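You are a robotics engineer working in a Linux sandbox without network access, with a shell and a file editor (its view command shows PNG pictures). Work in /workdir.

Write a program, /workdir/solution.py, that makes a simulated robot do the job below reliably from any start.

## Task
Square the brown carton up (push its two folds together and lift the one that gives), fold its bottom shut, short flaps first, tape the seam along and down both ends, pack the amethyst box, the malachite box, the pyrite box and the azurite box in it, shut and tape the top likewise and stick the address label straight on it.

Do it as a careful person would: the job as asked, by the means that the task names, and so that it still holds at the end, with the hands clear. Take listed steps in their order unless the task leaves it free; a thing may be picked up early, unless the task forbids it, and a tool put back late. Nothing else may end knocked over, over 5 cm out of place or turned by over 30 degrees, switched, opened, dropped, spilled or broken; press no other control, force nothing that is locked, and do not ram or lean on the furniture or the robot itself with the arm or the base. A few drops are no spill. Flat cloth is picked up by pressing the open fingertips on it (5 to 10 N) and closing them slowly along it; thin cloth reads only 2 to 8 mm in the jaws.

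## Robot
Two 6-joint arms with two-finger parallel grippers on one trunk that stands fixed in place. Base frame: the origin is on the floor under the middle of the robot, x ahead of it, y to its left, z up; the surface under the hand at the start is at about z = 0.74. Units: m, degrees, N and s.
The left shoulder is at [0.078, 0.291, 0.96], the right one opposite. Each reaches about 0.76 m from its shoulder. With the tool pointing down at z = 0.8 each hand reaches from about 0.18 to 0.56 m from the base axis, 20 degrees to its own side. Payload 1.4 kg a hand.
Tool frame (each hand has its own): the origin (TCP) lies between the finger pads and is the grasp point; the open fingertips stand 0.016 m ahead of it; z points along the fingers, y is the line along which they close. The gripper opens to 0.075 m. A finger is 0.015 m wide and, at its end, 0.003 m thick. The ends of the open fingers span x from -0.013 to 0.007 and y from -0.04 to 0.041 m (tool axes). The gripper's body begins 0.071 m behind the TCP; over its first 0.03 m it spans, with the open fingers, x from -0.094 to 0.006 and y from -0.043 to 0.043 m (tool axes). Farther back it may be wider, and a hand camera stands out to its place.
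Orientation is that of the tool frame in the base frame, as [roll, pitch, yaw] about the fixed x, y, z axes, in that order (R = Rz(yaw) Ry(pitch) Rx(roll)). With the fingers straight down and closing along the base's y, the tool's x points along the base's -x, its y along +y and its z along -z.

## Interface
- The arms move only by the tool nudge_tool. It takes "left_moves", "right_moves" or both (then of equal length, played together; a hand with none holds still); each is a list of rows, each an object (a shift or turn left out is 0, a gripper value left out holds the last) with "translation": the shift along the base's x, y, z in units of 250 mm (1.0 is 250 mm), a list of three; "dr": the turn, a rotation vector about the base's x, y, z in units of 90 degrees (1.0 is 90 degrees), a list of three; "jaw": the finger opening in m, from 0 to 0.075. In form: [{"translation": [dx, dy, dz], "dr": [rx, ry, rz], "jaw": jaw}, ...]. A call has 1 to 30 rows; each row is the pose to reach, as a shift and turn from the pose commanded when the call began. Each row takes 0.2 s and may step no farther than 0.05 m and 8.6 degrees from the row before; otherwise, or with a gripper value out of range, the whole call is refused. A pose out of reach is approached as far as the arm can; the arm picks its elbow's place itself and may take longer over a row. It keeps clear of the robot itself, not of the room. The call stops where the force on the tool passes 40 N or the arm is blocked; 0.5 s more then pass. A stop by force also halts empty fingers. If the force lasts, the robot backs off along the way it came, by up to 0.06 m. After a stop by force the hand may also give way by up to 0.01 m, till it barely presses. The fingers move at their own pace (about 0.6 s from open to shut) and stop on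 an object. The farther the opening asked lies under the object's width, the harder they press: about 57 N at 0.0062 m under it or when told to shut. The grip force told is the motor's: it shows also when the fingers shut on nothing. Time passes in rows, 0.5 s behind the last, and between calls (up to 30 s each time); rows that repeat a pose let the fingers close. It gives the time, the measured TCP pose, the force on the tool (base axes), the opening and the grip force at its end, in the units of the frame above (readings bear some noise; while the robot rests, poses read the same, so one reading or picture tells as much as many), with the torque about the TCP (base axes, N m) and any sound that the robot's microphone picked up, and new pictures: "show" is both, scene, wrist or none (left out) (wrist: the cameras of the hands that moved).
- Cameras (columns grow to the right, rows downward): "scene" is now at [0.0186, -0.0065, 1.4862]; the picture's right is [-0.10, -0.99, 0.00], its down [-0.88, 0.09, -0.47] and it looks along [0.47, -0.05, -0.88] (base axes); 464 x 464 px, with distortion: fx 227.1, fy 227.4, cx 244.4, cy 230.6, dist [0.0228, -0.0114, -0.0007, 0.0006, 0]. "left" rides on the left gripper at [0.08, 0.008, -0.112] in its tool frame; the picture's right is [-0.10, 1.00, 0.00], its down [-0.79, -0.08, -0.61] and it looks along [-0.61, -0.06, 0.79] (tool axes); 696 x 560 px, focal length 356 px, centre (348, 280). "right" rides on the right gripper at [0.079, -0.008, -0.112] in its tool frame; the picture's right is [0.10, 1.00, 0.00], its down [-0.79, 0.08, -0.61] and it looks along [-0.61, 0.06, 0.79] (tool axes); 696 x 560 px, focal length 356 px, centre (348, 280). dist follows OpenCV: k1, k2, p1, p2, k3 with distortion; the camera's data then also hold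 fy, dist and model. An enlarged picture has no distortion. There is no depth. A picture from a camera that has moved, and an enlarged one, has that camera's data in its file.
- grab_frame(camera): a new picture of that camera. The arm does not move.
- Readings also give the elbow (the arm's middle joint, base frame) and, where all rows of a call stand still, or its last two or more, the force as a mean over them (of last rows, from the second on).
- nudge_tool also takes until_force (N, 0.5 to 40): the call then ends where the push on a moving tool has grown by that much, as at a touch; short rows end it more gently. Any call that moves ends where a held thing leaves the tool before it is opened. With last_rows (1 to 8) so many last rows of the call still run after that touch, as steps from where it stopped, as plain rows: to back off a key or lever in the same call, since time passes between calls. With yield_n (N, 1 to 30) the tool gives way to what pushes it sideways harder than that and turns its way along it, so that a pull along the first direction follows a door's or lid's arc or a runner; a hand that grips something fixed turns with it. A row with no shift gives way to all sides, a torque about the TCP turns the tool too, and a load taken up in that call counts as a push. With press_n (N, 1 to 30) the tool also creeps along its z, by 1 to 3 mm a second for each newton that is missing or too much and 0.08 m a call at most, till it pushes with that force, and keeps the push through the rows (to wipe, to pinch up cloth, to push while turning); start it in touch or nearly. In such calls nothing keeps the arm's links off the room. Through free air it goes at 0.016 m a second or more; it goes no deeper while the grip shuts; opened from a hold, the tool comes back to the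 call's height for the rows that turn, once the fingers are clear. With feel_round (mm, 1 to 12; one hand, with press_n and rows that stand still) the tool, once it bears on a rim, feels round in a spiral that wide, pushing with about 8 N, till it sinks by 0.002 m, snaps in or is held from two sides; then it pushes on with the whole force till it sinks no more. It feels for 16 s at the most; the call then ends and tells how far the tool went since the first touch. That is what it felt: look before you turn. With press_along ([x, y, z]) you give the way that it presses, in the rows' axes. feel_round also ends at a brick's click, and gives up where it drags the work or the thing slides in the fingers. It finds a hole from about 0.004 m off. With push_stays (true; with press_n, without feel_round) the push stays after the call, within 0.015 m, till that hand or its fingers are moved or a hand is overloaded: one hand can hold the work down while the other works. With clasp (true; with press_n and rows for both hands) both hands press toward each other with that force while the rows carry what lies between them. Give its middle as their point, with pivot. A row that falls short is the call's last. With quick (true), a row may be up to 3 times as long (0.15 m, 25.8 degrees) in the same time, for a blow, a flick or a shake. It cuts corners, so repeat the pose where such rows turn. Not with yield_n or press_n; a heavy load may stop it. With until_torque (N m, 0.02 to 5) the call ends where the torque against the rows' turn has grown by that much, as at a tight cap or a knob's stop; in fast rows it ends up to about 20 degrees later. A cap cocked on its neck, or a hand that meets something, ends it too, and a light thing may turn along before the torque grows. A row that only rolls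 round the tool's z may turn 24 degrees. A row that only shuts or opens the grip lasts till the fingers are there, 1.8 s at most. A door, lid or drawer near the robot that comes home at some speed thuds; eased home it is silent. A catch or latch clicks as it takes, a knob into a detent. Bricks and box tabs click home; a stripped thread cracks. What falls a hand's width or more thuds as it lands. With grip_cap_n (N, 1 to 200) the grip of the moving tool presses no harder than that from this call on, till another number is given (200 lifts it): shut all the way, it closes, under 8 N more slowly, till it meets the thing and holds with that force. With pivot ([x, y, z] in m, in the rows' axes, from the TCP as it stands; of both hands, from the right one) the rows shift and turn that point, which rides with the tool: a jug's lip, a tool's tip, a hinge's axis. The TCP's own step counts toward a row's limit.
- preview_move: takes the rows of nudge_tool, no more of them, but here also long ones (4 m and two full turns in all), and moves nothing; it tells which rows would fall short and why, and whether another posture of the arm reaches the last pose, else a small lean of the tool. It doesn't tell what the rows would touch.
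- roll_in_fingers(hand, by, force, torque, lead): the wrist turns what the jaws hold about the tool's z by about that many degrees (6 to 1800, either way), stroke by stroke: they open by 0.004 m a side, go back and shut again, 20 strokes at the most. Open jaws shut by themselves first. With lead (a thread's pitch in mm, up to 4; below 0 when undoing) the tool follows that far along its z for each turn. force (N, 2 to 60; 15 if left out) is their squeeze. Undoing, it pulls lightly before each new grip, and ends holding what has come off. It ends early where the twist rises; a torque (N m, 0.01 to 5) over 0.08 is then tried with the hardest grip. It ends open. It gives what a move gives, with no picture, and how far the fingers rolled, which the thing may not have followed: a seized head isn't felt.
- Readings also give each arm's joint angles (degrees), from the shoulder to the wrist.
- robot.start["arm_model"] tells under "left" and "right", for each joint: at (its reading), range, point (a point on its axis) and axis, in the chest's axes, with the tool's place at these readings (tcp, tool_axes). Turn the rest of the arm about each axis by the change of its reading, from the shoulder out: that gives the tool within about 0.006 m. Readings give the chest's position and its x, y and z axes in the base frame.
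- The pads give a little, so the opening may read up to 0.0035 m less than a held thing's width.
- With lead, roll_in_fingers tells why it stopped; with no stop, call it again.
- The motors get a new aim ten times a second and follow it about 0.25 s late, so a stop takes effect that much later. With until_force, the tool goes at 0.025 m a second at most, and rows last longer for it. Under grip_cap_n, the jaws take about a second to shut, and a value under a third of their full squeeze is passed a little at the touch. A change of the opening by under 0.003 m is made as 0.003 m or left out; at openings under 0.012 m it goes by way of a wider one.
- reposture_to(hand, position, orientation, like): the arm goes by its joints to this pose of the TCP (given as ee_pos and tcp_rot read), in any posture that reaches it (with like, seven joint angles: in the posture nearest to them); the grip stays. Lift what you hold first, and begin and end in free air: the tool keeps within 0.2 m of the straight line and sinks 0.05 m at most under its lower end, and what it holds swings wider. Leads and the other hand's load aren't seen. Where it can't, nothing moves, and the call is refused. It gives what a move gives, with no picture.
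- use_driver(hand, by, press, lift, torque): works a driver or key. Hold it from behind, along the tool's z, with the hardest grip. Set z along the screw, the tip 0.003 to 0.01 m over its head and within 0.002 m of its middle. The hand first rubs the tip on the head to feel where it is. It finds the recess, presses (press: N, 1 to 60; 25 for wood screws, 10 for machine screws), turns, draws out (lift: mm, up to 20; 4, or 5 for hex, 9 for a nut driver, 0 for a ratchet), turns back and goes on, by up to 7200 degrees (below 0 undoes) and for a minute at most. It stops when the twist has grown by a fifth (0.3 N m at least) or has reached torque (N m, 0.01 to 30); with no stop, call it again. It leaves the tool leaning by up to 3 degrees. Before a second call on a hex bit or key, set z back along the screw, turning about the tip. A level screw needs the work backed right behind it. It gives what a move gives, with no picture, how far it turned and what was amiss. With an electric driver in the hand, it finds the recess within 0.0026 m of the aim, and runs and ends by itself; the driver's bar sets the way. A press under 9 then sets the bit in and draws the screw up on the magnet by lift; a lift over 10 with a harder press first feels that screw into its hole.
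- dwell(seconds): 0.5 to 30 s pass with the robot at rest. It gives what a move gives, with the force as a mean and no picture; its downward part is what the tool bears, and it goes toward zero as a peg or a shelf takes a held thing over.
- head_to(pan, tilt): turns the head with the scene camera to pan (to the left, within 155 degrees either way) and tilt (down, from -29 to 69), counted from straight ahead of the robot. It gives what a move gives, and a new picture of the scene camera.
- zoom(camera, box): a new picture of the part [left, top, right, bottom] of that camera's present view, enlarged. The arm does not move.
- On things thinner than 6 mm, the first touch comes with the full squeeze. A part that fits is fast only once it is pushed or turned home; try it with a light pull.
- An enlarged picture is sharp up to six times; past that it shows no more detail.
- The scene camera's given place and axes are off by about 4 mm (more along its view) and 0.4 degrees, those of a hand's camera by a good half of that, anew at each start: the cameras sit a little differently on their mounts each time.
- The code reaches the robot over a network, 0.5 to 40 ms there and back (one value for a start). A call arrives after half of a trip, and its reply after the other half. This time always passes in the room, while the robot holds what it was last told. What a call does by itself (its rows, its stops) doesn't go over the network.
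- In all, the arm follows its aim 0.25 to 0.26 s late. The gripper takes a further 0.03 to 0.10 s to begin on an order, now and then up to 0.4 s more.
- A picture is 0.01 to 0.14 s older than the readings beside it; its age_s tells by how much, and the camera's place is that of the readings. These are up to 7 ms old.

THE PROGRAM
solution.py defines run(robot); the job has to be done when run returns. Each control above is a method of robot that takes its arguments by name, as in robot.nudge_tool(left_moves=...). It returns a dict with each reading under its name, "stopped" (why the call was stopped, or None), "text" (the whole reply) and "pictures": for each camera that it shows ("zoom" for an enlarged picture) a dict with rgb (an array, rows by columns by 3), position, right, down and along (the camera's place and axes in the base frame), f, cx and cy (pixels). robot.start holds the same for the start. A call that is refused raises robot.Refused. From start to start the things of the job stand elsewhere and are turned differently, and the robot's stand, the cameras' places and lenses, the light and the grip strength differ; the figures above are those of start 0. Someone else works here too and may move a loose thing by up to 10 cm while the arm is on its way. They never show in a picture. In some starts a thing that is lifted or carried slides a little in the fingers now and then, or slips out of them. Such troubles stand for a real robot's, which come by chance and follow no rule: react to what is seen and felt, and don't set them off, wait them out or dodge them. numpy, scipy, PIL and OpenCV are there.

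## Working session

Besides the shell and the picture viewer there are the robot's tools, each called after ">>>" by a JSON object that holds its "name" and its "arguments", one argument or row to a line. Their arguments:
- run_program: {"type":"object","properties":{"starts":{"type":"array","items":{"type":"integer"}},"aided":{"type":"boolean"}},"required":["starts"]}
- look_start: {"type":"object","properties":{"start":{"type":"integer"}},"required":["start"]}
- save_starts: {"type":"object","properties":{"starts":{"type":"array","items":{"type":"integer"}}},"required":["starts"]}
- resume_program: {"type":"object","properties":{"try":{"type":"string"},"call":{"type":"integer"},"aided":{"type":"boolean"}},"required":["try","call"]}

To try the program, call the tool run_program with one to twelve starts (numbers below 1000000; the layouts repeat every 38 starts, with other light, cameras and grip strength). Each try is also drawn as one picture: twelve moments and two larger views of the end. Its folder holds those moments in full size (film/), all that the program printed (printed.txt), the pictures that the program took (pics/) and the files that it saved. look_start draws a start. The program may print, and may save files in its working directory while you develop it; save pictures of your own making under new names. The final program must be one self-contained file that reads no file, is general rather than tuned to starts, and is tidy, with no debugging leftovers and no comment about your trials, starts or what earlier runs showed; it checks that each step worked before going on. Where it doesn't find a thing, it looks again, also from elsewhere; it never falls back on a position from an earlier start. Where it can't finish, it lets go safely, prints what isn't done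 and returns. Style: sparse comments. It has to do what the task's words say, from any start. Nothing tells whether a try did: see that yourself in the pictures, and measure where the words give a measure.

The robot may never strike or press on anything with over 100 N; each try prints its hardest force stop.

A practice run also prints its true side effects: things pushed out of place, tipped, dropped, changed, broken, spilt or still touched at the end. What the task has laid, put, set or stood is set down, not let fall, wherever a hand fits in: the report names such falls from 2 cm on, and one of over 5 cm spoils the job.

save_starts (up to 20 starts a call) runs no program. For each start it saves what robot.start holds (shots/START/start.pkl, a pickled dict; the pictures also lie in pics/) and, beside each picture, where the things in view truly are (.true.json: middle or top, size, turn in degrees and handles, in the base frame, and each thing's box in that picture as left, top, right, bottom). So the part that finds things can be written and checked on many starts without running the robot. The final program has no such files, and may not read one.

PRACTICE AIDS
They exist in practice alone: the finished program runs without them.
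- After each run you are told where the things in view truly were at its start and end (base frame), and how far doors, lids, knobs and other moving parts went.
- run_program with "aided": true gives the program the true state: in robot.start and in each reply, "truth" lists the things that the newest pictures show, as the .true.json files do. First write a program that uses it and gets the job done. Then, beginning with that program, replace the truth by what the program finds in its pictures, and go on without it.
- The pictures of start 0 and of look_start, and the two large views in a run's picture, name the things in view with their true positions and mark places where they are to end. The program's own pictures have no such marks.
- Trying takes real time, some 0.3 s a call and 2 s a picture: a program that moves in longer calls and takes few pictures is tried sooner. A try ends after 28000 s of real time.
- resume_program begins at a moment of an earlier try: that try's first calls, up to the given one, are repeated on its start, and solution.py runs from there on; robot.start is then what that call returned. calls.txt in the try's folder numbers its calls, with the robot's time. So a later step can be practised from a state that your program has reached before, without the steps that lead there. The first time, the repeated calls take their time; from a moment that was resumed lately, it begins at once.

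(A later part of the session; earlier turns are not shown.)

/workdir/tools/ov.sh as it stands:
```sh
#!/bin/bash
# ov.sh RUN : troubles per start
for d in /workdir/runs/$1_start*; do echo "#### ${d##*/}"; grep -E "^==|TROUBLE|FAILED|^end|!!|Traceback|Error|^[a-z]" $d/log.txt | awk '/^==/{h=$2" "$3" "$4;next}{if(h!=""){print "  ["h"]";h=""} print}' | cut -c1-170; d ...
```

>>> {"name": "run_program", "arguments": {
  "starts": [284,286,287,290,291,292,293,294,295,297,298,299],
  "aided": true
}}

```text
start 284: the program ran to its end; ended at 1278 s after 688 calls; force stops 0; side effects: none; picture: runs/124_start284/film.png
truly, at the start (base frame, m): brown carton middle [0.43, -0.135, 0.742], turned -90.0 degrees; amethyst box middle [0.468, 0.256, 0.757], turned 0.0 degrees; brown carton inside top [0.387, -0.135, 0.813], turned -90.0 degrees; malachite box middle [0.389, 0.128, 0.757], turned 64.0 degrees; pyrite box middle [0.597, -0.036, 0.757], turned -70.0 degrees; azurite box middle [0.346, 0.264, 0.757], turned -10.0 degrees; address label middle [0.56, 0.12, 0.815], turned -90.0 degrees; brown carton left bottom flap middle [0.35, -0.1, 0.748], turned to 0.0 degrees (shut 90.0, open 0.0); brown carton front bottom flap middle [0.346, -0.135, 0.742], turned to 0.0 degrees (shut 90.0, open 0.0); brown carton left wall middle [0.43, -0.1, 0.748], turned to 2.0 degrees (shut 90.0, open 0.0); brown carton back bottom flap middle [0.346, -0.275, 0.751], turned to 0.0 degrees (shut 90.0, open 0.0); brown carton left top flap middle [0.509, -0.1, 0.748], turned to 0.0 degrees (shut 90.0, open 0.0); brown carton back wall middle [0.43, -0.275, 0.751], turned to 178.0 degrees (shut 90.0, open 0.0); label feeder middle [0.586, 0.12, 0.777],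 turned -90.0 degrees; brown carton front top flap middle [0.513, -0.135, 0.742], turned to 0.0 degrees (shut 90.0, open 0.0); brown carton back top flap middle [0.513, -0.275, 0.751], turned to 0.0 degrees (shut 90.0, open 0.0)
truly, at the end (base frame, m): brown carton middle [0.408, -0.063, 0.79], turned -65.0 degrees; address label middle [0.373, -0.082, 0.84], turned -152.0 degrees; brown carton back wall middle [0.28, -0.127, 0.79], turned to 91.5 degrees (shut 90.0, open 0.0); red tape gun middle [0.486, -0.505, 0.769], turned 7.0 degrees; brown carton right top flap middle [0.374, -0.161, 0.827], turned to 101.5 degrees (shut 90.0, open 0.0); brown carton back top flap middle [0.312, -0.112, 0.838], turned to 90.8 degrees (shut 90.0, open 0.0)
truly, parts that move: brown carton left bottom flap turns from 90 (shut) to 0 (open) degrees: 0 at the start, 0 to 166.4 on the way, 89.7 at the end; brown carton front bottom flap turns from 90 (shut) to 0 (open) degrees: 0 at the start, 0 to 90.5 on the way, 90 at the end; brown carton left wall turns from 90 (shut) to 0 (open) degrees: 2 at the start, 2 to 135 on the way, 88.5 at the end; brown carton back bottom flap turns from 90 (shut) to 0 (open) degrees: 0 at the start, -11.5 to 91.1 on the way, 90 at the end; brown carton left top flap turns from 90 (shut) to 0 (open) degrees: 0 at the start, 0 to 164.3 on the way, 99.7 at the end; brown carton back wall turns from 90 (shut) to 0 (open) degrees: 178 at the start, 45 to 178 on the way, 91.5 at the end; brown carton front top flap turns from 90 (shut) to 0 (open) degrees: 0 at the start, -2.5 to 90.7 on the way, 90.4 at the end; brown carton back top flap turns from 90 (shut) to 0 (open) degrees: 0 at the start, -9.2 to 91.3 on the way, 90.8 at the end

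start 286: the program ran to its end; ended at 1304 s after 682 calls; force stops 0; side effects: none; picture: runs/124_start286/film.png
truly, at the start (base frame, m): brown carton middle [0.438, -0.086, 0.742], turned -90.0 degrees; amethyst box middle [0.364, 0.314, 0.757], turned 108.0 degrees; brown carton inside top [0.395, -0.086, 0.813], turned -90.0 degrees; malachite box middle [0.282, 0.254, 0.757], turned 84.0 degrees; pyrite box middle [0.581, 0.089, 0.757], turned -91.0 degrees; azurite box middle [0.338, 0.129, 0.757], turned 132.0 degrees; address label middle [0.442, 0.123, 0.815], turned -85.0 degrees; brown carton left bottom flap middle [0.357, -0.051, 0.748], turned to 0.0 degrees (shut 90.0, open 0.0); brown carton front bottom flap middle [0.354, -0.087, 0.742], turned to 0.0 degrees (shut 90.0, open 0.0); brown carton left wall middle [0.437, -0.051, 0.748], turned to 2.0 degrees (shut 90.0, open 0.0); brown carton back bottom flap middle [0.355, -0.226, 0.751], turned to 0.0 degrees (shut 90.0, open 0.0); brown carton back wall middle [0.438, -0.226, 0.751], turned to 178.0 degrees (shut 90.0, open 0.0); brown carton left top flap middle [0.517, -0.05, 0.748], turned to 0.0 degrees (shut 90.0, open 0.0); brown carton front top flap middle [0.521, -0.085, 0.742], turned to 0.0 degrees (shut 90.0, open 0.0); label feeder middle [0.467, 0.126, 0.777], turned -85.0 degrees; brown carton back top flap middle [0.522, -0.225, 0.751], turned to 0.0 degrees (shut 90.0, open 0.0)
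truly, at the end (base frame, m): brown carton middle [0.43, -0.077, 0.79], turned -61.0 degrees; address label middle [0.378, -0.102, 0.839], turned -153.0 degrees; brown carton back wall middle [0.304, -0.147, 0.79], turned to 90.5 degrees (shut 90.0, open 0.0); brown carton back top flap middle [0.335, -0.129, 0.838], turned to 90.9 degrees (shut 90.0, open 0.0); brown carton right top flap middle [0.401, -0.175, 0.829], turned to 98.9 degrees (shut 90.0, open 0.0); brown carton right wall middle [0.418, -0.206, 0.79], turned to 89.5 degrees (shut 90.0, open 0.0)
truly, parts that move: brown carton left bottom flap turns from 90 (shut) to 0 (open) degrees: 0 at the start, 0 to 163.4 on the way, 89.7 at the end; brown carton front bottom flap turns from 90 (shut) to 0 (open) degrees: 0 at the start, -0.3 to 91.1 on the way, 90 at the end; brown carton left wall turns from 90 (shut) to 0 (open) degrees: 2 at the start, 2 to 135 on the way, 89.5 at the end; brown carton back bottom flap turns from 90 (shut) to 0 (open) degrees: 0 at the start, -9.3 to 90.9 on the way, 90 at the end; brown carton back wall turns from 90 (shut) to 0 (open) degrees: 178 at the start, 45 to 178 on the way, 90.5 at the end; brown carton left top flap turns from 90 (shut) to 0 (open) degrees: 0 at the start, 0 to 162.3 on the way, 100.5 at the end; brown carton front top flap turns from 90 (shut) to 0 (open) degrees: 0 at the start, -0.7 to 91.1 on the way, 91 at the end; brown carton back top flap turns from 90 (shut) to 0 (open) degrees: 0 at the start, -8.2 to 90.9 on the way, 90.9 at the end

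start 287: the program ran to its end; ended at 1395 s after 731 calls; force stops 0; side effects: none; picture: runs/124_start287/film.png
truly, at the start (base frame, m): brown carton middle [0.48, -0.13, 0.742], turned -98.0 degrees; amethyst box middle [0.342, 0.07, 0.757], turned 1.0 degrees; brown carton inside top [0.438, -0.125, 0.813], turned -98.0 degrees; malachite box middle [0.431, 0.186, 0.757], turned 99.0 degrees; pyrite box middle [0.446, 0.063, 0.757], turned 58.0 degrees; azurite box middle [0.419, 0.27, 0.757], turned 171.0 degrees; address label middle [0.632, 0.103, 0.815], turned -128.0 degrees; brown carton left bottom flap middle [0.406, -0.085, 0.748], turned to 0.0 degrees (shut 90.0, open 0.0); brown carton front bottom flap middle [0.397, -0.119, 0.742], turned to 0.0 degrees (shut 90.0, open 0.0); brown carton back bottom flap middle [0.378, -0.258, 0.751], turned to 0.0 degrees (shut 90.0, open 0.0); brown carton left wall middle [0.485, -0.096, 0.748], turned to 2.0 degrees (shut 90.0, open 0.0); brown carton back wall middle [0.462, -0.269, 0.751], turned to 178.0 degrees (shut 90.0, open 0.0); brown carton left top flap middle [0.564, -0.106, 0.748], turned to 0.0 degrees (shut 90.0, open 0.0); brown carton front top flap middle [0.563, -0.142, 0.742], turned to 0.0 degrees (shut 90.0, open 0.0); brown carton back top flap middle [0.545, -0.28, 0.751], turned to 0.0 degrees (shut 90.0, open 0.0); label feeder middle [0.653, 0.087, 0.777], turned -128.0 degrees
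truly, at the end (base frame, m): address label middle [0.407, -0.111, 0.839], turned -176.0 degrees; brown carton right wall middle [0.388, -0.214, 0.79], turned to 89.9 degrees (shut 90.0, open 0.0); brown carton right top flap middle [0.386, -0.18, 0.825], turned to 104.2 degrees (shut 90.0, open 0.0); brown carton back wall middle [0.31, -0.112, 0.79], turned to 90.1 degrees (shut 90.0, open 0.0); brown carton back top flap middle [0.346, -0.11, 0.837], turned to 91.3 degrees (shut 90.0, open 0.0)
truly, parts that move: brown carton left bottom flap turns from 90 (shut) to 0 (open) degrees: 0 at the start, 0 to 166 on the way, 89.7 at the end; brown carton front bottom flap turns from 90 (shut) to 0 (open) degrees: 0 at the start, -1.5 to 91.4 on the way, 90 at the end; brown carton back bottom flap turns from 90 (shut) to 0 (open) degrees: 0 at the start, -14 to 91.4 on the way, 90 at the end; brown carton left wall turns from 90 (shut) to 0 (open) degrees: 2 at the start, 2 to 135 on the way, 89.9 at the end; brown carton back wall turns from 90 (shut) to 0 (open) degrees: 178 at the start, 45 to 178 on the way, 90.1 at the end; brown carton left top flap turns from 90 (shut) to 0 (open) degrees: 0 at the start, 0 to 164.7 on the way, 104.3 at the end; brown carton front top flap turns from 90 (shut) to 0 (open) degrees: 0 at the start, -0.3 to 91.4 on the way, 91.3 at the end; brown carton back top flap turns from 90 (shut) to 0 (open) degrees: 0 at the start, -12.7 to 91.4 on the way, 91.3 at the end

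start 290: the program ran to its end; ended at 1480 s after 873 calls; force stops 0; side effects: none; picture: runs/124_start290/film.png
truly, at the start (base frame, m): brown carton middle [0.407, -0.127, 0.742], turned -84.0 degrees; amethyst box middle [0.248, 0.316, 0.757], turned -72.0 degrees; brown carton inside top [0.366, -0.131, 0.813], turned -84.0 degrees; malachite box middle [0.256, 0.211, 0.757], turned 106.0 degrees; pyrite box middle [0.358, 0.107, 0.757], turned 151.0 degrees; azurite box middle [0.251, 0.088, 0.757], turned 54.0 degrees; address label middle [0.516, 0.072, 0.815], turned -72.0 degrees; brown carton left bottom flap middle [0.324, -0.1, 0.748], turned to 0.0 degrees (shut 90.0, open 0.0); brown carton front bottom flap middle [0.324, -0.136, 0.742], turned to 0.0 degrees (shut 90.0, open 0.0); brown carton left wall middle [0.404, -0.092, 0.748], turned to 2.0 degrees (shut 90.0, open 0.0); label feeder middle [0.54, 0.08, 0.777], turned -72.0 degrees; brown carton back bottom flap middle [0.339, -0.275, 0.751], turned to 0.0 degrees (shut 90.0, open 0.0); brown carton left top flap middle [0.483, -0.083, 0.748], turned to 0.0 degrees (shut 90.0, open 0.0); brown carton front top flap middle [0.491, -0.117, 0.742], turned to 0.0 degrees (shut 90.0, open 0.0); brown carton back wall middle [0.423, -0.266, 0.751], turned to 178.0 degrees (shut 90.0, open 0.0); brown carton back top flap middle [0.506, -0.257, 0.751], turned to 0.0 degrees (shut 90.0, open 0.0)
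truly, at the end (base frame, m): brown carton middle [0.411, -0.187, 0.79], turned -51.0 degrees; address label middle [0.374, -0.165, 0.84], turned -150.0 degrees; red tape gun middle [0.365, -0.475, 0.769], turned 43.0 degrees; brown carton back wall middle [0.3, -0.279, 0.79], turned to 90.4 degrees (shut 90.0, open 0.0); brown carton back top flap middle [0.327, -0.256, 0.837], turned to 91.1 degrees (shut 90.0, open 0.0); brown carton right top flap middle [0.401, -0.289, 0.827], turned to 102.2 degrees (shut 90.0, open 0.0); brown carton right wall middle [0.423, -0.316, 0.79], turned to 89.6 degrees (shut 90.0, open 0.0); brown carton left top flap middle [0.31, -0.177, 0.826], turned to 103.7 degrees (shut 90.0, open 0.0); brown carton front top flap middle [0.383, -0.21, 0.837], turned to 91.2 degrees (shut 90.0, open 0.0); brown carton left wall middle [0.287, -0.15, 0.79], turned to 89.6 degrees (shut 90.0, open 0.0)
truly, parts that move: brown carton left bottom flap turns from 90 (shut) to 0 (open) degrees: 0 at the start, 0 to 166.7 on the way, 89.7 at the end; brown carton front bottom flap turns from 90 (shut) to 0 (open) degrees: 0 at the start, 0 to 91 on the way, 90 at the end; brown carton left wall turns from 90 (shut) to 0 (open) degrees: 2 at the start, 2 to 135 on the way, 89.6 at the end; brown carton back bottom flap turns from 90 (shut) to 0 (open) degrees: 0 at the start, -8.2 to 91.3 on the way, 90 at the end; brown carton left top flap turns from 90 (shut) to 0 (open) degrees: 0 at the start, -0.7 to 165.4 on the way, 103.7 at the end; brown carton front top flap turns from 90 (shut) to 0 (open) degrees: 0 at the start, -1 to 91.3 on the way, 91.2 at the end; brown carton back wall turns from 90 (shut) to 0 (open) degrees: 178 at the start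, 45 to 178 on the way, 90.4 at the end; brown carton back top flap turns from 90 (shut) to 0 (open) degrees: 0 at the start, -10.5 to 91.3 on the way, 91.1 at the end

start 291: the program ran to its end; ended at 1273 s after 691 calls; force stops 0; side effects: none; picture: runs/124_start291/film.png
truly, at the start (base frame, m): brown carton middle [0.38, -0.085, 0.742], turned -90.0 degrees; amethyst box middle [0.243, 0.207, 0.757], turned -125.0 degrees; brown carton inside top [0.337, -0.085, 0.813], turned -90.0 degrees; malachite box middle [0.48, 0.277, 0.757], turned 17.0 degrees; pyrite box middle [0.351, 0.201, 0.757], turned 128.0 degrees; azurite box middle [0.358, 0.311, 0.757], turned 54.0 degrees; address label middle [0.51, 0.17, 0.815], turned -90.0 degrees; brown carton left bottom flap middle [0.3, -0.05, 0.748], turned to 0.0 degrees (shut 90.0, open 0.0); brown carton front bottom flap middle [0.296, -0.085, 0.742], turned to 0.0 degrees (shut 90.0, open 0.0); brown carton left wall middle [0.38, -0.05, 0.748], turned to 2.0 degrees (shut 90.0, open 0.0); brown carton back bottom flap middle [0.296, -0.225, 0.751], turned to 0.0 degrees (shut 90.0, open 0.0); label feeder middle [0.536, 0.17, 0.777], turned -90.0 degrees; brown carton left top flap middle [0.459, -0.05, 0.748], turned to 0.0 degrees (shut 90.0, open 0.0); brown carton back wall middle [0.38, -0.225, 0.751], turned to 178.0 degrees (shut 90.0, open 0.0); brown carton front top flap middle [0.463, -0.085, 0.742], turned to 0.0 degrees (shut 90.0, open 0.0); brown carton back top flap middle [0.463, -0.225, 0.751], turned to 0.0 degrees (shut 90.0, open 0.0)
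truly, at the end (base frame, m): address label middle [0.407, -0.043, 0.84], turned -173.0 degrees; red tape gun middle [0.419, -0.444, 0.769], turned 12.0 degrees; brown carton right top flap middle [0.385, -0.128, 0.829], turned to 98.3 degrees (shut 90.0, open 0.0)
truly, parts that move: brown carton left bottom flap turns from 90 (shut) to 0 (open) degrees: 0 at the start, 0 to 161 on the way, 89.7 at the end; brown carton front bottom flap turns from 90 (shut) to 0 (open) degrees: 0 at the start, 0 to 90.9 on the way, 90 at the end; brown carton left wall turns from 90 (shut) to 0 (open) degrees: 2 at the start, 2 to 135 on the way, 90.2 at the end; brown carton back bottom flap turns from 90 (shut) to 0 (open) degrees: 0 at the start, -8.1 to 90.8 on the way, 90 at the end; brown carton left top flap turns from 90 (shut) to 0 (open) degrees: 0 at the start, 0 to 165.7 on the way, 100.6 at the end; brown carton back wall turns from 90 (shut) to 0 (open) degrees: 178 at the start, 45 to 178 on the way, 89.8 at the end; brown carton front top flap turns from 90 (shut) to 0 (open) degrees: 0 at the start, -2.8 to 91.1 on the way, 90.9 at the end; brown carton back top flap turns from 90 (shut) to 0 (open) degrees: 0 at the start, -7.9 to 91 on the way, 90.8 at the end

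start 292: the program ran to its end; ended at 1341 s after 735 calls; force stops 0; side effects: none; picture: runs/124_start292/film.png
truly, at the start (base frame, m): brown carton middle [0.464, -0.06, 0.742], turned -118.0 degrees; amethyst box middle [0.31, 0.19, 0.757], turned 86.0 degrees; brown carton inside top [0.427, -0.041, 0.813], turned -118.0 degrees; malachite box middle [0.365, 0.312, 0.757], turned -3.0 degrees; pyrite box middle [0.436, 0.116, 0.757], turned -78.0 degrees; azurite box middle [0.462, 0.255, 0.757], turned -83.0 degrees; address label middle [0.606, 0.159, 0.815], turned -82.0 degrees; brown carton back bottom flap middle [0.325, -0.145, 0.751], turned to 0.0 degrees (shut 90.0, open 0.0); brown carton front bottom flap middle [0.39, -0.021, 0.742], turned to 0.0 degrees (shut 90.0, open 0.0); brown carton left bottom flap middle [0.41, 0.008, 0.748], turned to 0.0 degrees (shut 90.0, open 0.0); brown carton back wall middle [0.399, -0.184, 0.751], turned to 178.0 degrees (shut 90.0, open 0.0); brown carton left wall middle [0.48, -0.029, 0.748], turned to 2.0 degrees (shut 90.0, open 0.0); brown carton back top flap middle [0.473, -0.223, 0.751], turned to 0.0 degrees (shut 90.0, open 0.0); brown carton front top flap middle [0.538, -0.099, 0.742], turned to 0.0 degrees (shut 90.0, open 0.0); brown carton left top flap middle [0.551, -0.066, 0.748], turned to 0.0 degrees (shut 90.0, open 0.0); label feeder middle [0.632, 0.162, 0.777], turned -82.0 degrees
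truly, at the end (base frame, m): address label middle [0.365, -0.045, 0.843], turned -154.0 degrees; red tape gun middle [0.435, -0.47, 0.769], turned 17.0 degrees
truly, parts that move: brown carton back bottom flap turns from 90 (shut) to 0 (open) degrees: 0 at the start, -9.3 to 90 on the way, 90 at the end; brown carton front bottom flap turns from 90 (shut) to 0 (open) degrees: 0 at the start, 0 to 90.7 on the way, 90 at the end; brown carton left bottom flap turns from 90 (shut) to 0 (open) degrees: 0 at the start, 0 to 161.3 on the way, 89.7 at the end; brown carton back wall turns from 90 (shut) to 0 (open) degrees: 178 at the start, 45 to 178 on the way, 90.6 at the end; brown carton left wall turns from 90 (shut) to 0 (open) degrees: 2 at the start, 2 to 135 on the way, 89.4 at the end; brown carton back top flap turns from 90 (shut) to 0 (open) degrees: 0 at the start, -6.7 to 89.1 on the way, 89 at the end; brown carton front top flap turns from 90 (shut) to 0 (open) degrees: 0 at the start, -0.6 to 90.7 on the way, 90.4 at the end; brown carton left top flap turns from 90 (shut) to 0 (open) degrees: 0 at the start, 0 to 162.8 on the way, 98.8 at the end

start 293: the program ran to its end; ended at 1211 s after 645 calls; force stops 0; side effects: none; picture: runs/124_start293/film.png
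truly, at the start (base frame, m): brown carton middle [0.43, -0.085, 0.742], turned -90.0 degrees; amethyst box middle [0.287, 0.134, 0.757], turned -54.0 degrees; brown carton inside top [0.387, -0.085, 0.813], turned -90.0 degrees; malachite box middle [0.615, 0.052, 0.757], turned -106.0 degrees; pyrite box middle [0.299, 0.28, 0.757], turned -34.0 degrees; azurite box middle [0.47, 0.208, 0.757], turned 158.0 degrees; address label middle [0.56, 0.17, 0.815], turned -90.0 degrees; brown carton left bottom flap middle [0.35, -0.05, 0.748], turned to 0.0 degrees (shut 90.0, open 0.0); brown carton front bottom flap middle [0.346, -0.085, 0.742], turned to 0.0 degrees (shut 90.0, open 0.0); brown carton left wall middle [0.43, -0.05, 0.748], turned to 2.0 degrees (shut 90.0, open 0.0); brown carton back bottom flap middle [0.346, -0.225, 0.751], turned to 0.0 degrees (shut 90.0, open 0.0); brown carton back wall middle [0.43, -0.225, 0.751], turned to 178.0 degrees (shut 90.0, open 0.0); label feeder middle [0.586, 0.17, 0.777], turned -90.0 degrees; brown carton left top flap middle [0.509, -0.05, 0.748], turned to 0.0 degrees (shut 90.0, open 0.0); brown carton front top flap middle [0.513, -0.085, 0.742], turned to 0.0 degrees (shut 90.0, open 0.0); brown carton back top flap middle [0.513, -0.225, 0.751], turned to 0.0 degrees (shut 90.0, open 0.0)
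truly, at the end (base frame, m): address label middle [0.394, -0.059, 0.842], turned 180.0 degrees; red tape gun middle [0.461, -0.461, 0.769], turned 12.0 degrees; brown carton right top flap middle [0.374, -0.13, 0.832], turned to 92.8 degrees (shut 90.0, open 0.0)
truly, parts that move: brown carton left bottom flap turns from 90 (shut) to 0 (open) degrees: 0 at the start, 0 to 162 on the way, 89.7 at the end; brown carton front bottom flap turns from 90 (shut) to 0 (open) degrees: 0 at the start, 0 to 91 on the way, 90 at the end; brown carton left wall turns from 90 (shut) to 0 (open) degrees: 2 at the start, 2 to 135 on the way, 89.8 at the end; brown carton back bottom flap turns from 90 (shut) to 0 (open) degrees: 0 at the start, -7.4 to 90.4 on the way, 90 at the end; brown carton back wall turns from 90 (shut) to 0 (open) degrees: 178 at the start, 45 to 178 on the way, 90.2 at the end; brown carton left top flap turns from 90 (shut) to 0 (open) degrees: 0 at the start, 0 to 161.4 on the way, 98 at the end; brown carton front top flap turns from 90 (shut) to 0 (open) degrees: 0 at the start, -0.9 to 90.9 on the way, 90.6 at the end; brown carton back top flap turns from 90 (shut) to 0 (open) degrees: 0 at the start, -8.7 to 89.9 on the way, 89.9 at the end

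start 294: the program ran to its end; ended at 1183 s after 643 calls; force stops 0; side effects: none; picture: runs/124_start294/film.png
truly, at the start (base frame, m): brown carton middle [0.453, -0.059, 0.742], turned -84.0 degrees; amethyst box middle [0.321, 0.277, 0.757], turned 36.0 degrees; malachite box middle [0.312, 0.403, 0.757], turned 138.0 degrees; pyrite box middle [0.424, 0.183, 0.757], turned 145.0 degrees; azurite box middle [0.442, 0.3, 0.757], turned 0.0 degrees; address label middle [0.573, 0.255, 0.815], turned -111.0 degrees; brown carton left bottom flap middle [0.37, -0.033, 0.748], turned to 0.0 degrees (shut 90.0, open 0.0); brown carton front bottom flap middle [0.37, -0.068, 0.742], turned to 0.0 degrees (shut 90.0, open 0.0); brown carton left wall middle [0.449, -0.024, 0.748], turned to 2.0 degrees (shut 90.0, open 0.0); brown carton back bottom flap middle [0.384, -0.207, 0.751], turned to 0.0 degrees (shut 90.0, open 0.0); label feeder middle [0.597, 0.246, 0.777], turned -111.0 degrees; brown carton left top flap middle [0.529, -0.016, 0.748], turned to 0.0 degrees (shut 90.0, open 0.0); brown carton front top flap middle [0.537, -0.05, 0.742], turned to 0.0 degrees (shut 90.0, open 0.0); brown carton back wall middle [0.468, -0.198, 0.751], turned to 178.0 degrees (shut 90.0, open 0.0); brown carton back top flap middle [0.551, -0.189, 0.751], turned to 0.0 degrees (shut 90.0, open 0.0)
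truly, at the end (base frame, m): brown carton middle [0.44, -0.055, 0.79], turned -84.0 degrees; address label middle [0.384, -0.057, 0.84], turned -175.0 degrees; brown carton right wall middle [0.379, -0.168, 0.79], turned to 89.8 degrees (shut 90.0, open 0.0); brown carton right top flap middle [0.375, -0.133, 0.831], turned to 95.5 degrees (shut 90.0, open 0.0); red tape gun middle [0.508, -0.368, 0.769], turned 9.0 degrees
truly, parts that move: brown carton left bottom flap turns from 90 (shut) to 0 (open) degrees: 0 at the start, 0 to 164.5 on the way, 89.7 at the end; brown carton front bottom flap turns from 90 (shut) to 0 (open) degrees: 0 at the start, -0.5 to 91.2 on the way, 90 at the end; brown carton left wall turns from 90 (shut) to 0 (open) degrees: 2 at the start, 2 to 135 on the way, 89.8 at the end; brown carton back bottom flap turns from 90 (shut) to 0 (open) degrees: 0 at the start, -9.5 to 90.6 on the way, 90 at the end; brown carton left top flap turns from 90 (shut) to 0 (open) degrees: 0 at the start, 0 to 160.9 on the way, 97.6 at the end; brown carton front top flap turns from 90 (shut) to 0 (open) degrees: 0 at the start, 0 to 90.8 on the way, 90.7 at the end; brown carton back wall turns from 90 (shut) to 0 (open) degrees: 178 at the start, 45 to 178 on the way, 90.2 at the end; brown carton back top flap turns from 90 (shut) to 0 (open) degrees: 0 at the start, -9 to 90.8 on the way, 90.7 at the end

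start 295: the program ran to its end; ended at 1292 s after 699 calls; force stops 0; side effects: none; picture: runs/124_start295/film.png
truly, at the start (base frame, m): brown carton middle [0.348, -0.161, 0.742], turned -98.0 degrees; amethyst box middle [0.332, 0.025, 0.757], turned -64.0 degrees; brown carton inside top [0.307, -0.155, 0.813], turned -98.0 degrees; malachite box middle [0.297, 0.13, 0.757], turned -144.0 degrees; pyrite box middle [0.521, -0.126, 0.757], turned -167.0 degrees; azurite box middle [0.46, 0.181, 0.757], turned -94.0 degrees; address label middle [0.521, 0.026, 0.815], turned -74.0 degrees; brown carton left bottom flap middle [0.274, -0.115, 0.748], turned to 0.0 degrees (shut 90.0, open 0.0); brown carton front bottom flap middle [0.265, -0.149, 0.742], turned to 0.0 degrees (shut 90.0, open 0.0); brown carton left wall middle [0.353, -0.127, 0.748], turned to 2.0 degrees (shut 90.0, open 0.0); brown carton back bottom flap middle [0.245, -0.288, 0.751], turned to 0.0 degrees (shut 90.0, open 0.0); brown carton left top flap middle [0.432, -0.138, 0.748], turned to 0.0 degrees (shut 90.0, open 0.0); brown carton back wall middle [0.328, -0.3, 0.751], turned to 178.0 degrees (shut 90.0, open 0.0); brown carton front top flap middle [0.431, -0.174, 0.742], turned to 0.0 degrees (shut 90.0, open 0.0); brown carton back top flap middle [0.411, -0.312, 0.751], turned to 0.0 degrees (shut 90.0, open 0.0); label feeder middle [0.546, 0.034, 0.777], turned -74.0 degrees
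truly, at the end (base frame, m): brown carton middle [0.368, -0.162, 0.79], turned -59.0 degrees; address label middle [0.316, -0.187, 0.841], turned -153.0 degrees; brown carton back wall middle [0.244, -0.235, 0.79], turned to 90.0 degrees (shut 90.0, open 0.0); brown carton back top flap middle [0.275, -0.217, 0.838], turned to 90.1 degrees (shut 90.0, open 0.0); brown carton right top flap middle [0.342, -0.26, 0.833], turned to 91.9 degrees (shut 90.0, open 0.0); brown carton right wall middle [0.36, -0.291, 0.79], turned to 90.0 degrees (shut 90.0, open 0.0); brown carton back bottom flap middle [0.275, -0.217, 0.742], turned to 90.0 degrees (shut 90.0, open 0.0); red tape gun middle [0.45, -0.541, 0.769], turned 21.0 degrees; brown carton front top flap middle [0.337, -0.18, 0.838], turned to 90.5 degrees (shut 90.0, open 0.0); brown carton left top flap middle [0.269, -0.137, 0.828], turned to 99.8 degrees (shut 90.0, open 0.0); brown carton left wall middle [0.252, -0.107, 0.79], turned to 90.0 degrees (shut 90.0, open 0.0)
truly, parts that move: brown carton left bottom flap turns from 90 (shut) to 0 (open) degrees: 0 at the start, 0 to 164.2 on the way, 89.7 at the end; brown carton front bottom flap turns from 90 (shut) to 0 (open) degrees: 0 at the start, 0 to 91.1 on the way, 90 at the end; brown carton left wall turns from 90 (shut) to 0 (open) degrees: 2 at the start, 2 to 135 on the way, 90 at the end; brown carton back bottom flap turns from 90 (shut) to 0 (open) degrees: 0 at the start, -11.1 to 90.3 on the way, 90 at the end; brown carton left top flap turns from 90 (shut) to 0 (open) degrees: 0 at the start, 0 to 164.3 on the way, 99.8 at the end; brown carton back wall turns from 90 (shut) to 0 (open) degrees: 178 at the start, 45 to 178 on the way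, 90 at the end; brown carton front top flap turns from 90 (shut) to 0 (open) degrees: 0 at the start, -2.6 to 90.8 on the way, 90.5 at the end; brown carton back top flap turns from 90 (shut) to 0 (open) degrees: 0 at the start, -8.8 to 90.1 on the way, 90.1 at the end

start 297: the program ran to its end; ended at 1566 s after 885 calls; force stops 0; side effects: none; picture: runs/124_start297/film.png
truly, at the start (base frame, m): brown carton middle [0.398, -0.017, 0.742], turned -60.0 degrees; amethyst box middle [0.307, 0.212, 0.757], turned 6.0 degrees; brown carton inside top [0.361, -0.038, 0.813], turned -60.0 degrees; malachite box middle [0.427, 0.376, 0.757], turned 169.0 degrees; pyrite box middle [0.459, 0.223, 0.757], turned 120.0 degrees; azurite box middle [0.609, 0.328, 0.757], turned 80.0 degrees; address label middle [0.563, 0.17, 0.815], turned -87.0 degrees; brown carton left bottom flap middle [0.311, -0.026, 0.748], turned to 0.0 degrees (shut 90.0, open 0.0); brown carton front bottom flap middle [0.325, -0.058, 0.742], turned to 0.0 degrees (shut 90.0, open 0.0); brown carton left wall middle [0.38, 0.014, 0.748], turned to 2.0 degrees (shut 90.0, open 0.0); brown carton left top flap middle [0.449, 0.054, 0.748], turned to 0.0 degrees (shut 90.0, open 0.0); brown carton back bottom flap middle [0.395, -0.18, 0.751], turned to 0.0 degrees (shut 90.0, open 0.0); brown carton front top flap middle [0.47, 0.025, 0.742], turned to 0.0 degrees (shut 90.0, open 0.0); brown carton back wall middle [0.468, -0.138, 0.751], turned to 178.0 degrees (shut 90.0, open 0.0); brown carton back top flap middle [0.54, -0.096, 0.751], turned to 0.0 degrees (shut 90.0, open 0.0); label feeder middle [0.589, 0.171, 0.777], turned -87.0 degrees
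truly, at the end (base frame, m): brown carton middle [0.443, -0.063, 0.79], turned -63.0 degrees; address label middle [0.394, -0.079, 0.84], turned -152.0 degrees; brown carton back wall middle [0.314, -0.128, 0.79], turned to 90.2 degrees (shut 90.0, open 0.0); red tape gun middle [0.486, -0.343, 0.769], turned 9.0 degrees; brown carton right wall middle [0.426, -0.191, 0.79], turned to 89.8 degrees (shut 90.0, open 0.0); brown carton right top flap middle [0.411, -0.16, 0.827], turned to 102.2 degrees (shut 90.0, open 0.0); brown carton back top flap middle [0.346, -0.112, 0.837], turned to 91.1 degrees (shut 90.0, open 0.0)
truly, parts that move: brown carton left bottom flap turns from 90 (shut) to 0 (open) degrees: 0 at the start, 0 to 165.6 on the way, 89.7 at the end; brown carton front bottom flap turns from 90 (shut) to 0 (open) degrees: 0 at the start, 0 to 91.1 on the way, 90 at the end; brown carton left wall turns from 90 (shut) to 0 (open) degrees: 2 at the start, 2 to 135 on the way, 89.8 at the end; brown carton left top flap turns from 90 (shut) to 0 (open) degrees: 0 at the start, 0 to 163.5 on the way, 101.4 at the end; brown carton back bottom flap turns from 90 (shut) to 0 (open) degrees: 0 at the start, -9.4 to 91.2 on the way, 90 at the end; brown carton front top flap turns from 90 (shut) to 0 (open) degrees: 0 at the start, -0.2 to 91.2 on the way, 90.6 at the end; brown carton back wall turns from 90 (shut) to 0 (open) degrees: 178 at the start, 45 to 178 on the way, 90.2 at the end; brown carton back top flap turns from 90 (shut) to 0 (open) degrees: 0 at the start, -9.9 to 91.4 on the way, 91.1 at the end

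start 298: the program ran to its end; ended at 1311 s after 696 calls; force stops 0; side effects: none; picture: runs/124_start298/film.png
truly, at the start (base frame, m): brown carton middle [0.48, -0.135, 0.742], turned -90.0 degrees; amethyst box middle [0.428, 0.219, 0.757], turned 69.0 degrees; brown carton inside top [0.437, -0.135, 0.813], turned -90.0 degrees; malachite box middle [0.356, 0.202, 0.757], turned 81.0 degrees; pyrite box middle [0.425, 0.11, 0.757], turned 79.0 degrees; azurite box middle [0.612, 0.225, 0.757], turned -165.0 degrees; address label middle [0.61, 0.12, 0.815], turned -90.0 degrees; brown carton left bottom flap middle [0.4, -0.1, 0.748], turned to 0.0 degrees (shut 90.0, open 0.0); brown carton front bottom flap middle [0.396, -0.135, 0.742], turned to 0.0 degrees (shut 90.0, open 0.0); brown carton left wall middle [0.48, -0.1, 0.748], turned to 2.0 degrees (shut 90.0, open 0.0); brown carton back bottom flap middle [0.396, -0.275, 0.751], turned to 0.0 degrees (shut 90.0, open 0.0); label feeder middle [0.636, 0.12, 0.777], turned -90.0 degrees; brown carton left top flap middle [0.559, -0.1, 0.748], turned to 0.0 degrees (shut 90.0, open 0.0); brown carton back wall middle [0.48, -0.275, 0.751], turned to 178.0 degrees (shut 90.0, open 0.0); brown carton front top flap middle [0.563, -0.135, 0.742], turned to 0.0 degrees (shut 90.0, open 0.0); brown carton back top flap middle [0.563, -0.275, 0.751], turned to 0.0 degrees (shut 90.0, open 0.0)
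truly, at the end (base frame, m): address label middle [0.406, -0.064, 0.84], turned -177.0 degrees; brown carton right top flap middle [0.393, -0.143, 0.826], turned to 103.8 degrees (shut 90.0, open 0.0); red tape gun middle [0.524, -0.497, 0.769], turned 15.0 degrees
truly, parts that move: brown carton left bottom flap turns from 90 (shut) to 0 (open) degrees: 0 at the start, 0 to 162.5 on the way, 89.7 at the end; brown carton front bottom flap turns from 90 (shut) to 0 (open) degrees: 0 at the start, -0.2 to 90.9 on the way, 90 at the end; brown carton left wall turns from 90 (shut) to 0 (open) degrees: 2 at the start, 2 to 135 on the way, 91.2 at the end; brown carton back bottom flap turns from 90 (shut) to 0 (open) degrees: 0 at the start, -8.9 to 90.8 on the way, 90 at the end; brown carton left top flap turns from 90 (shut) to 0 (open) degrees: 0 at the start, 0 to 168.1 on the way, 102.3 at the end; brown carton back wall turns from 90 (shut) to 0 (open) degrees: 178 at the start, 45 to 178 on the way, 88.8 at the end; brown carton front top flap turns from 90 (shut) to 0 (open) degrees: 0 at the start, -0.4 to 91 on the way, 91 at the end; brown carton back top flap turns from 90 (shut) to 0 (open) degrees: 0 at the start, -8 to 91.1 on the way, 90.9 at the end

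start 299: the program ran to its end; ended at 204 s after 131 calls; force stops 0; side effects: none; picture: runs/124_start299/film.png
truly, at the start (base frame, m): brown carton middle [0.48, -0.085, 0.742], turned -90.0 degrees; amethyst box middle [0.655, 0.055, 0.757], turned -53.0 degrees; brown carton inside top [0.437, -0.085, 0.813], turned -90.0 degrees; malachite box middle [0.489, 0.123, 0.757], turned 15.0 degrees; pyrite box middle [0.419, 0.302, 0.757], turned -87.0 degrees; azurite box middle [0.498, 0.241, 0.757], turned -171.0 degrees; address label middle [0.61, 0.17, 0.815], turned -90.0 degrees; red tape gun middle [0.514, -0.456, 0.769], turned 10.0 degrees; brown carton right bottom flap middle [0.4, -0.26, 0.744], turned to -0.0 degrees (shut 90.0, open 0.0); brown carton right wall middle [0.48, -0.26, 0.744], turned to 2.0 degrees (shut 90.0, open 0.0); brown carton left bottom flap middle [0.4, -0.05, 0.748], turned to 0.0 degrees (shut 90.0, open 0.0); brown carton back bottom flap middle [0.396, -0.225, 0.751], turned to 0.0 degrees (shut 90.0, open 0.0); label feeder middle [0.636, 0.17, 0.777], turned -90.0 degrees; brown carton back wall middle [0.48, -0.225, 0.751], turned to 178.0 degrees (shut 90.0, open 0.0); brown carton left wall middle [0.48, -0.05, 0.748], turned to 2.0 degrees (shut 90.0, open 0.0); brown carton front bottom flap middle [0.396, -0.085, 0.742], turned to 0.0 degrees (shut 90.0, open 0.0)
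truly, at the end (base frame, m): brown carton middle [0.48, -0.085, 0.742], turned -90.0 degrees; amethyst box middle [0.672, 0.045, 0.757], turned -52.0 degrees; brown carton inside top [0.437, -0.085, 0.813], turned -90.0 degrees; malachite box middle [0.489, 0.123, 0.757], turned 15.0 degrees; pyrite box middle [0.419, 0.302, 0.757], turned -87.0 degrees; azurite box middle [0.362, 0.172, 0.757], turned 179.0 degrees; address label middle [0.61, 0.17, 0.815], turned -90.0 degrees; brown carton right bottom flap middle [0.4, -0.26, 0.744], turned to -0.0 degrees (shut 90.0, open 0.0); brown carton back bottom flap middle [0.396, -0.225, 0.751], turned to 0.0 degrees (shut 90.0, open 0.0); red tape gun middle [0.514, -0.456, 0.769], turned 10.0 degrees; brown carton right wall middle [0.48, -0.26, 0.744], turned to 2.0 degrees (shut 90.0, open 0.0)
truly, parts that move: brown carton right bottom flap turns from 90 (shut) to 0 (open) degrees: -0 at the start, -0 to -0 on the way, -0 at the end; brown carton right wall turns from 90 (shut) to 0 (open) degrees: 2 at the start, 2 to 2 on the way, 2 at the end; brown carton left bottom flap turns from 90 (shut) to 0 (open) degrees: 0 at the start, 0 to 0 on the way, 0 at the end; brown carton back bottom flap turns from 90 (shut) to 0 (open) degrees: 0 at the start, 0 to 0 on the way, 0 at the end; brown carton back wall turns from 90 (shut) to 0 (open) degrees: 178 at the start, 178 to 178 on the way, 178 at the end; brown carton left wall turns from 90 (shut) to 0 (open) degrees: 2 at the start, 2 to 2 on the way, 2 at the end; brown carton front bottom flap turns from 90 (shut) to 0 (open) degrees: 0 at the start, 0 to 0 on the way, 0 at the end; brown carton left top flap turns from 90 (shut) to 0 (open) degrees: 0 at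 the start, 0 to 0 on the way, 0 at the end
```

```bash
cd /workdir; bash tools/ov.sh 124; echo; sed -n '/== 16/,$p' runs/124_start290/log.txt | cut -c1-170
```

```text
#### 124_start284
  [12 fold_long_flaps t=838.6]
   !! reach fold_long_flaps right 1 [ -5.  54. 132. -87.  10.  84.]
  [17 return_gun t=1255.4]
end 1277.9 C[344 -95 790] y-65 t90 W? B?/?/?/90 T?/102/?/91
#### 124_start286
  [17 return_gun t=1278.6]
end 1303.7 C[367 -112 790] y-61 t90 W? B?/?/?/90 T?/99/?/91
#### 124_start287
  [6 tape_end t=292.9]
  TROUBLE: a move ended early: stopped in row 14 (right hand): the held thing left the tool; the commanded pose is now the measured one
  [17 return_gun t=1370.9]
   !! reach take_gun<move_gun<return_gun right -8 [-30.  81.  14.  80.  71. -76.]
   !! reach settle<take_gun<move_gun<return_gun right -8 [-30.  81.  14.  80.  71. -76.]
   !! reach take_gun<move_gun<return_gun right -6 [-30.  82.  14.  79.  71. -76.]
   !! reach grip<take_gun<move_gun<return_gun right -4 [-30.  84.  14.  78.  71. -76.]
   !! reach take_gun<move_gun<return_gun right -4 [-30.  82.  14.  77.  69. -76.]
   !! reach carry_gun<put_gun<move_gun<return_gun right 1 [-30.  70.  30.  70.  69. -73.]
end 1395.1 C[382 -108 790] y-86 t90 W? B?/?/?/90 T?/104/?/91
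#### 124_start290
  [16 stick_label t=1249.0]
  TROUBLE: the label is not straight on the carton
  TROUBLE: the label is not straight on the carton
  TROUBLE: the label is not straight on the carton
  TROUBLE: the label is not straight on the carton
  TROUBLE: the label is not straight on the carton
  TROUBLE: the label is not straight on the carton
  TROUBLE: the label is not straight on the carton
  TROUBLE: the label is not straight on the carton
FAILED Trouble('gave up')
#### 124_start291
  [17 return_gun t=1249.8]
end 1272.5  W? B?/?/?/? T?/98/?/?
#### 124_start292
  [2 square_up t=17.9]
  TROUBLE: a finger slipped off its fold
  TROUBLE: a finger slipped off its fold
  [12 fold_long_flaps t=926.1]
   !! reach fold_long_flaps left -1 [ 15.  58. 124. -89.  22.  91.]
   !! reach fold_long_flaps right 1 [ -7.  57. 126.  81.   3.  92.]
   !! reach fold_long_flaps right 1 [ -7.  56. 127.  77.   3.  93.]
  [17 return_gun t=1318.2]
end 1341.1  W? B?/?/?/? T?/?/?/?
#### 124_start293
  [12 fold_long_flaps t=836.3]
   !! reach fold_long_flaps right -2 [ -5.  55. 133. -90.   7.  86.]
  [17 return_gun t=1187.1]
end 1211.4  y-91 t90 W? B?/?/?/? T?/93/?/?
#### 124_start294
  [17 return_gun t=1159.0]
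end 1182.6  y-84 t90 W? B?/?/?/? T?/96/?/?
#### 124_start295
  [5 fold_long_flaps t=257.5]
   !! reach fold_long_flaps right 1 [-14.  34. 153. -87.   7.  85.]
  [16 stick_label t=1194.1]
   !! reach lay_label<stick_label left -4 [ 69.  24. 131. -29.  98. -84.]
  [17 return_gun t=1269.6]
end 1292.4 C[306 -198 790] y-59 t90 W? B?/90/?/90 T100/92/90/90
#### 124_start297
  [6 tape_end t=328.5]
  TROUBLE: a move ended early: stopped in row 23 (right hand): the held thing left the tool; the commanded pose is now the measured one
  [10 pack t=764.1]
  TROUBLE: the pyrite box has moved
  [13 tape_end t=1088.2]
  TROUBLE: a move ended early: stopped in row 18 (right hand): the held thing left the tool; the commanded pose is now the measured one
  [17 return_gun t=1542.6]
end 1566.4 C[378 -96 790] y-63 t90 W? B?/?/?/? T?/102/?/91
#### 124_start298
  [2 square_up t=15.6]
  TROUBLE: the azurite box has moved
  [17 return_gun t=1287.9]
end 1310.8  W? B?/?/?/? T?/104/?/?
#### 124_start299
  [2 square_up t=16.2]
   !! reach take_box<clear_boxes<come_to_folds<push_open<squ left -4 [  32.   87.   18.   46.  112. -110.]
   !! reach take_box<clear_boxes<come_to_folds<push_open<squ left -1 [  32.   81.   27.   43.  112. -110.]
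   !! reach take_box<clear_boxes<come_to_folds<push_open<squ left -18 [  31.   89.   14.   49.  112. -110.]
   !! reach take_box<clear_boxes<come_to_folds<push_open<squ left -18 [  31.   89.   14.   49.  112. -110.]
  TROUBLE: a move fell short: row 3 (row 3: the arm is stretched; short by 0.01 m and 0.0 degrees)
   !! reach draw_back<try_to<let_go_safely<recover left -4 [  32.   84.   18.   49.  111. -110.]
   !! reach draw_back<try_to<let_go_safely<recover left 0 [  32.   78.   28.   44.  111. -109.]
  TROUBLE: the amethyst box cannot be reached
  TROUBLE: the amethyst box cannot be reached
  TROUBLE: the amethyst box cannot be reached
  TROUBLE: the amethyst box cannot be reached
  TROUBLE: the amethyst box cannot be reached
  TROUBLE: the amethyst box cannot be reached
  TROUBLE: the amethyst box cannot be reached
FAILED Trouble('gave up')

== 16 stick_label t=1249.0
   plan [400 -200 0] 20 -1
  1255 see rated<hover<take_by_ends<s up[368 -92] y5 s0 sc0.55 err[1 -3] C[363 -95 790] y-85 t90 W90 B90/90/?/? T105/104/91/91
  1264 see rated<slide<straighten<tak up[404 -193] y18 s0 sc0.50 err[2 -4] C[397 -195 790] y-72 t90 W90 B90/90/?/? T105/104/91/91
   label 0.66 [-17 -0 15] 1
  1296 see rated<lay_label<stick_labe up[373 -225] y32 s0 sc0.46 err[1 -4] C[368 -227 790] y-58 t90 W90 B90/?/90/? T104/103/91/91
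   twist 0.0
  1328 see rated<stick_label up[361 -232] y40 s0 sc0.43 err[1 -4] C[356 -233 790] y-51 t90 W90 B?/?/?/90 T104/102/91/91
   stuck ('[18 70 27]', -100)
  TROUBLE: the label is not straight on the carton
  1333 see rated<recognise<recover up[361 -232] y39 s0 sc0.42 err[1 -4] C[356 -233 790] y-51 t90 W90 B?/?/?/90 T104/102/91/91
  1333 see rated<recognise<recover up[361 -232] y40 s0 sc0.45 err[1 -5] C[356 -233 790] y-51 t90 W90 B?/?/?/90 T104/102/91/91
  1333 see rated<recognise<recover up[361 -231] y40 s0 sc0.36 err[1 -4] C[356 -233 790] y-51 t90 W90 B?/?/?/90 T104/102/91/91
  1351 see rated<stick_label up[361 -232] y40 s0 sc0.42 err[1 -4] C[356 -233 790] y-51 t90 W90 B?/?/?/90 T104/102/91/91
   stuck ('[18 70 27]', -100)
  TROUBLE: the label is not straight on the carton
  1355 see rated<recognise<recover up[361 -231] y40 s0 sc0.42 err[1 -4] C[356 -233 790] y-51 t90 W90 B?/?/?/90 T104/102/91/91
  1355 see rated<recognise<recover up[361 -232] y40 s0 sc0.44 err[1 -4] C[356 -233 790] y-51 t90 W90 B?/?/?/90 T104/102/91/91
  1355 see rated<recognise<recover up[361 -232] y40 s0 sc0.36 err[1 -4] C[356 -233 790] y-51 t90 W90 B?/?/?/90 T104/102/91/91
  1372 see rated<stick_label up[361 -232] y39 s0 sc0.43 err[1 -4] C[356 -233 790] y-51 t90 W90 B?/?/?/90 T104/102/91/91
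   stuck ('[18 70 27]', -99)
  TROUBLE: the label is not straight on the carton
  1377 see rated<recognise<recover up[360 -230] y40 s0 sc0.43 err[-0 -3] C[356 -233 790] y-51 t90 W90 B?/?/?/90 T104/102/91/91
  1377 see rated<recognise<recover up[361 -232] y40 s0 sc0.45 err[1 -4] C[356 -233 790] y-51 t90 W90 B?/?/?/90 T104/102/91/91
  1377 see rated<recognise<recover up[361 -231] y39 s0 sc0.37 err[1 -4] C[356 -233 790] y-51 t90 W90 B?/?/?/90 T104/102/91/91
  1395 see rated<stick_label up[360 -230] y40 s0 sc0.42 err[-0 -3] C[356 -233 790] y-51 t90 W90 B?/?/?/90 T104/102/91/91
   stuck ('[19 68 27]', -100)
  TROUBLE: the label is not straight on the carton
  1398 see rated<recognise<recover up[360 -230] y39 s0 sc0.43 err[-0 -3] C[356 -233 790] y-51 t90 W90 B?/?/?/90 T104/102/91/91
  1398 see rated<recognise<recover up[361 -231] y40 s0 sc0.45 err[1 -4] C[356 -233 790] y-51 t90 W90 B?/?/?/90 T104/102/91/91
  1398 see rated<recognise<recover up[361 -231] y39 s0 sc0.36 err[1 -3] C[356 -233 790] y-51 t90 W90 B?/?/?/90 T104/102/91/91
  1416 see rated<stick_label up[360 -230] y39 s0 sc0.43 err[0 -3] C[356 -233 790] y-51 t90 W90 B?/?/?/90 T104/102/91/91
   stuck ('[19 68 27]', -99)
  TROUBLE: the label is not straight on the carton
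  1419 see rated<recognise<recover up[360 -230] y39 s0 sc0.42 err[-0 -3] C[356 -233 790] y-51 t90 W90 B?/?/?/90 T104/102/91/91
  1419 see rated<recognise<recover up[361 -232] y39 s0 sc0.44 err[1 -5] C[356 -233 790] y-51 t90 W90 B?/?/?/90 T104/102/91/91
  1419 see rated<recognise<recover up[361 -231] y40 s0 sc0.37 err[1 -4] C[356 -233 790] y-51 t90 W90 B?/?/?/90 T104/102/91/91
  1437 see rated<stick_label up[361 -231] y39 s0 sc0.42 err[1 -4] C[356 -233 790] y-51 t90 W90 B?/?/?/90 T104/102/91/91
   stuck ('[18 69 27]', -99)
  TROUBLE: the label is not straight on the carton
  1439 see rated<recognise<recover up[361 -231] y39 s0 sc0.42 err[1 -4] C[356 -233 790] y-51 t90 W90 B?/?/?/90 T104/102/91/91
  1439 see rated<recognise<recover up[361 -232] y39 s0 sc0.45 err[1 -5] C[356 -233 790] y-51 t90 W90 B?/?/?/90 T104/102/91/91
  1439 see rated<recognise<recover up[361 -231] y40 s0 sc0.36 err[1 -4] C[356 -233 790] y-51 t90 W90 B?/?/?/90 T104/102/91/91
  1457 see rated<stick_label up[361 -231] y39 s0 sc0.43 err[1 -4] C[356 -233 790] y-51 t90 W90 B?/?/?/90 T104/102/91/91
   stuck ('[18 70 27]', -99)
  TROUBLE: the label is not straight on the carton
  1459 see rated<recognise<recover up[360 -230] y40 s0 sc0.42 err[0 -3] C[356 -233 790] y-51 t90 W90 B?/?/?/90 T104/102/91/91
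  1459 see rated<recognise<recover up[361 -231] y40 s0 sc0.45 err[1 -4] C[356 -233 790] y-51 t90 W90 B?/?/?/90 T104/102/91/91
  1459 see rated<recognise<recover up[361 -231] y40 s0 sc0.36 err[1 -4] C[356 -233 790] y-51 t90 W90 B?/?/?/90 T104/102/91/91
  1477 see rated<stick_label up[361 -231] y39 s0 sc0.42 err[1 -4] C[356 -233 790] y-51 t90 W90 B?/?/?/90 T104/102/91/91
   stuck ('[18 69 27]', -99)
  TROUBLE: the label is not straight on the carton
FAILED Trouble('gave up')
C[356 -233 790] y-51 t90 W90 B?/?/?/90 T104/102/91/91
```

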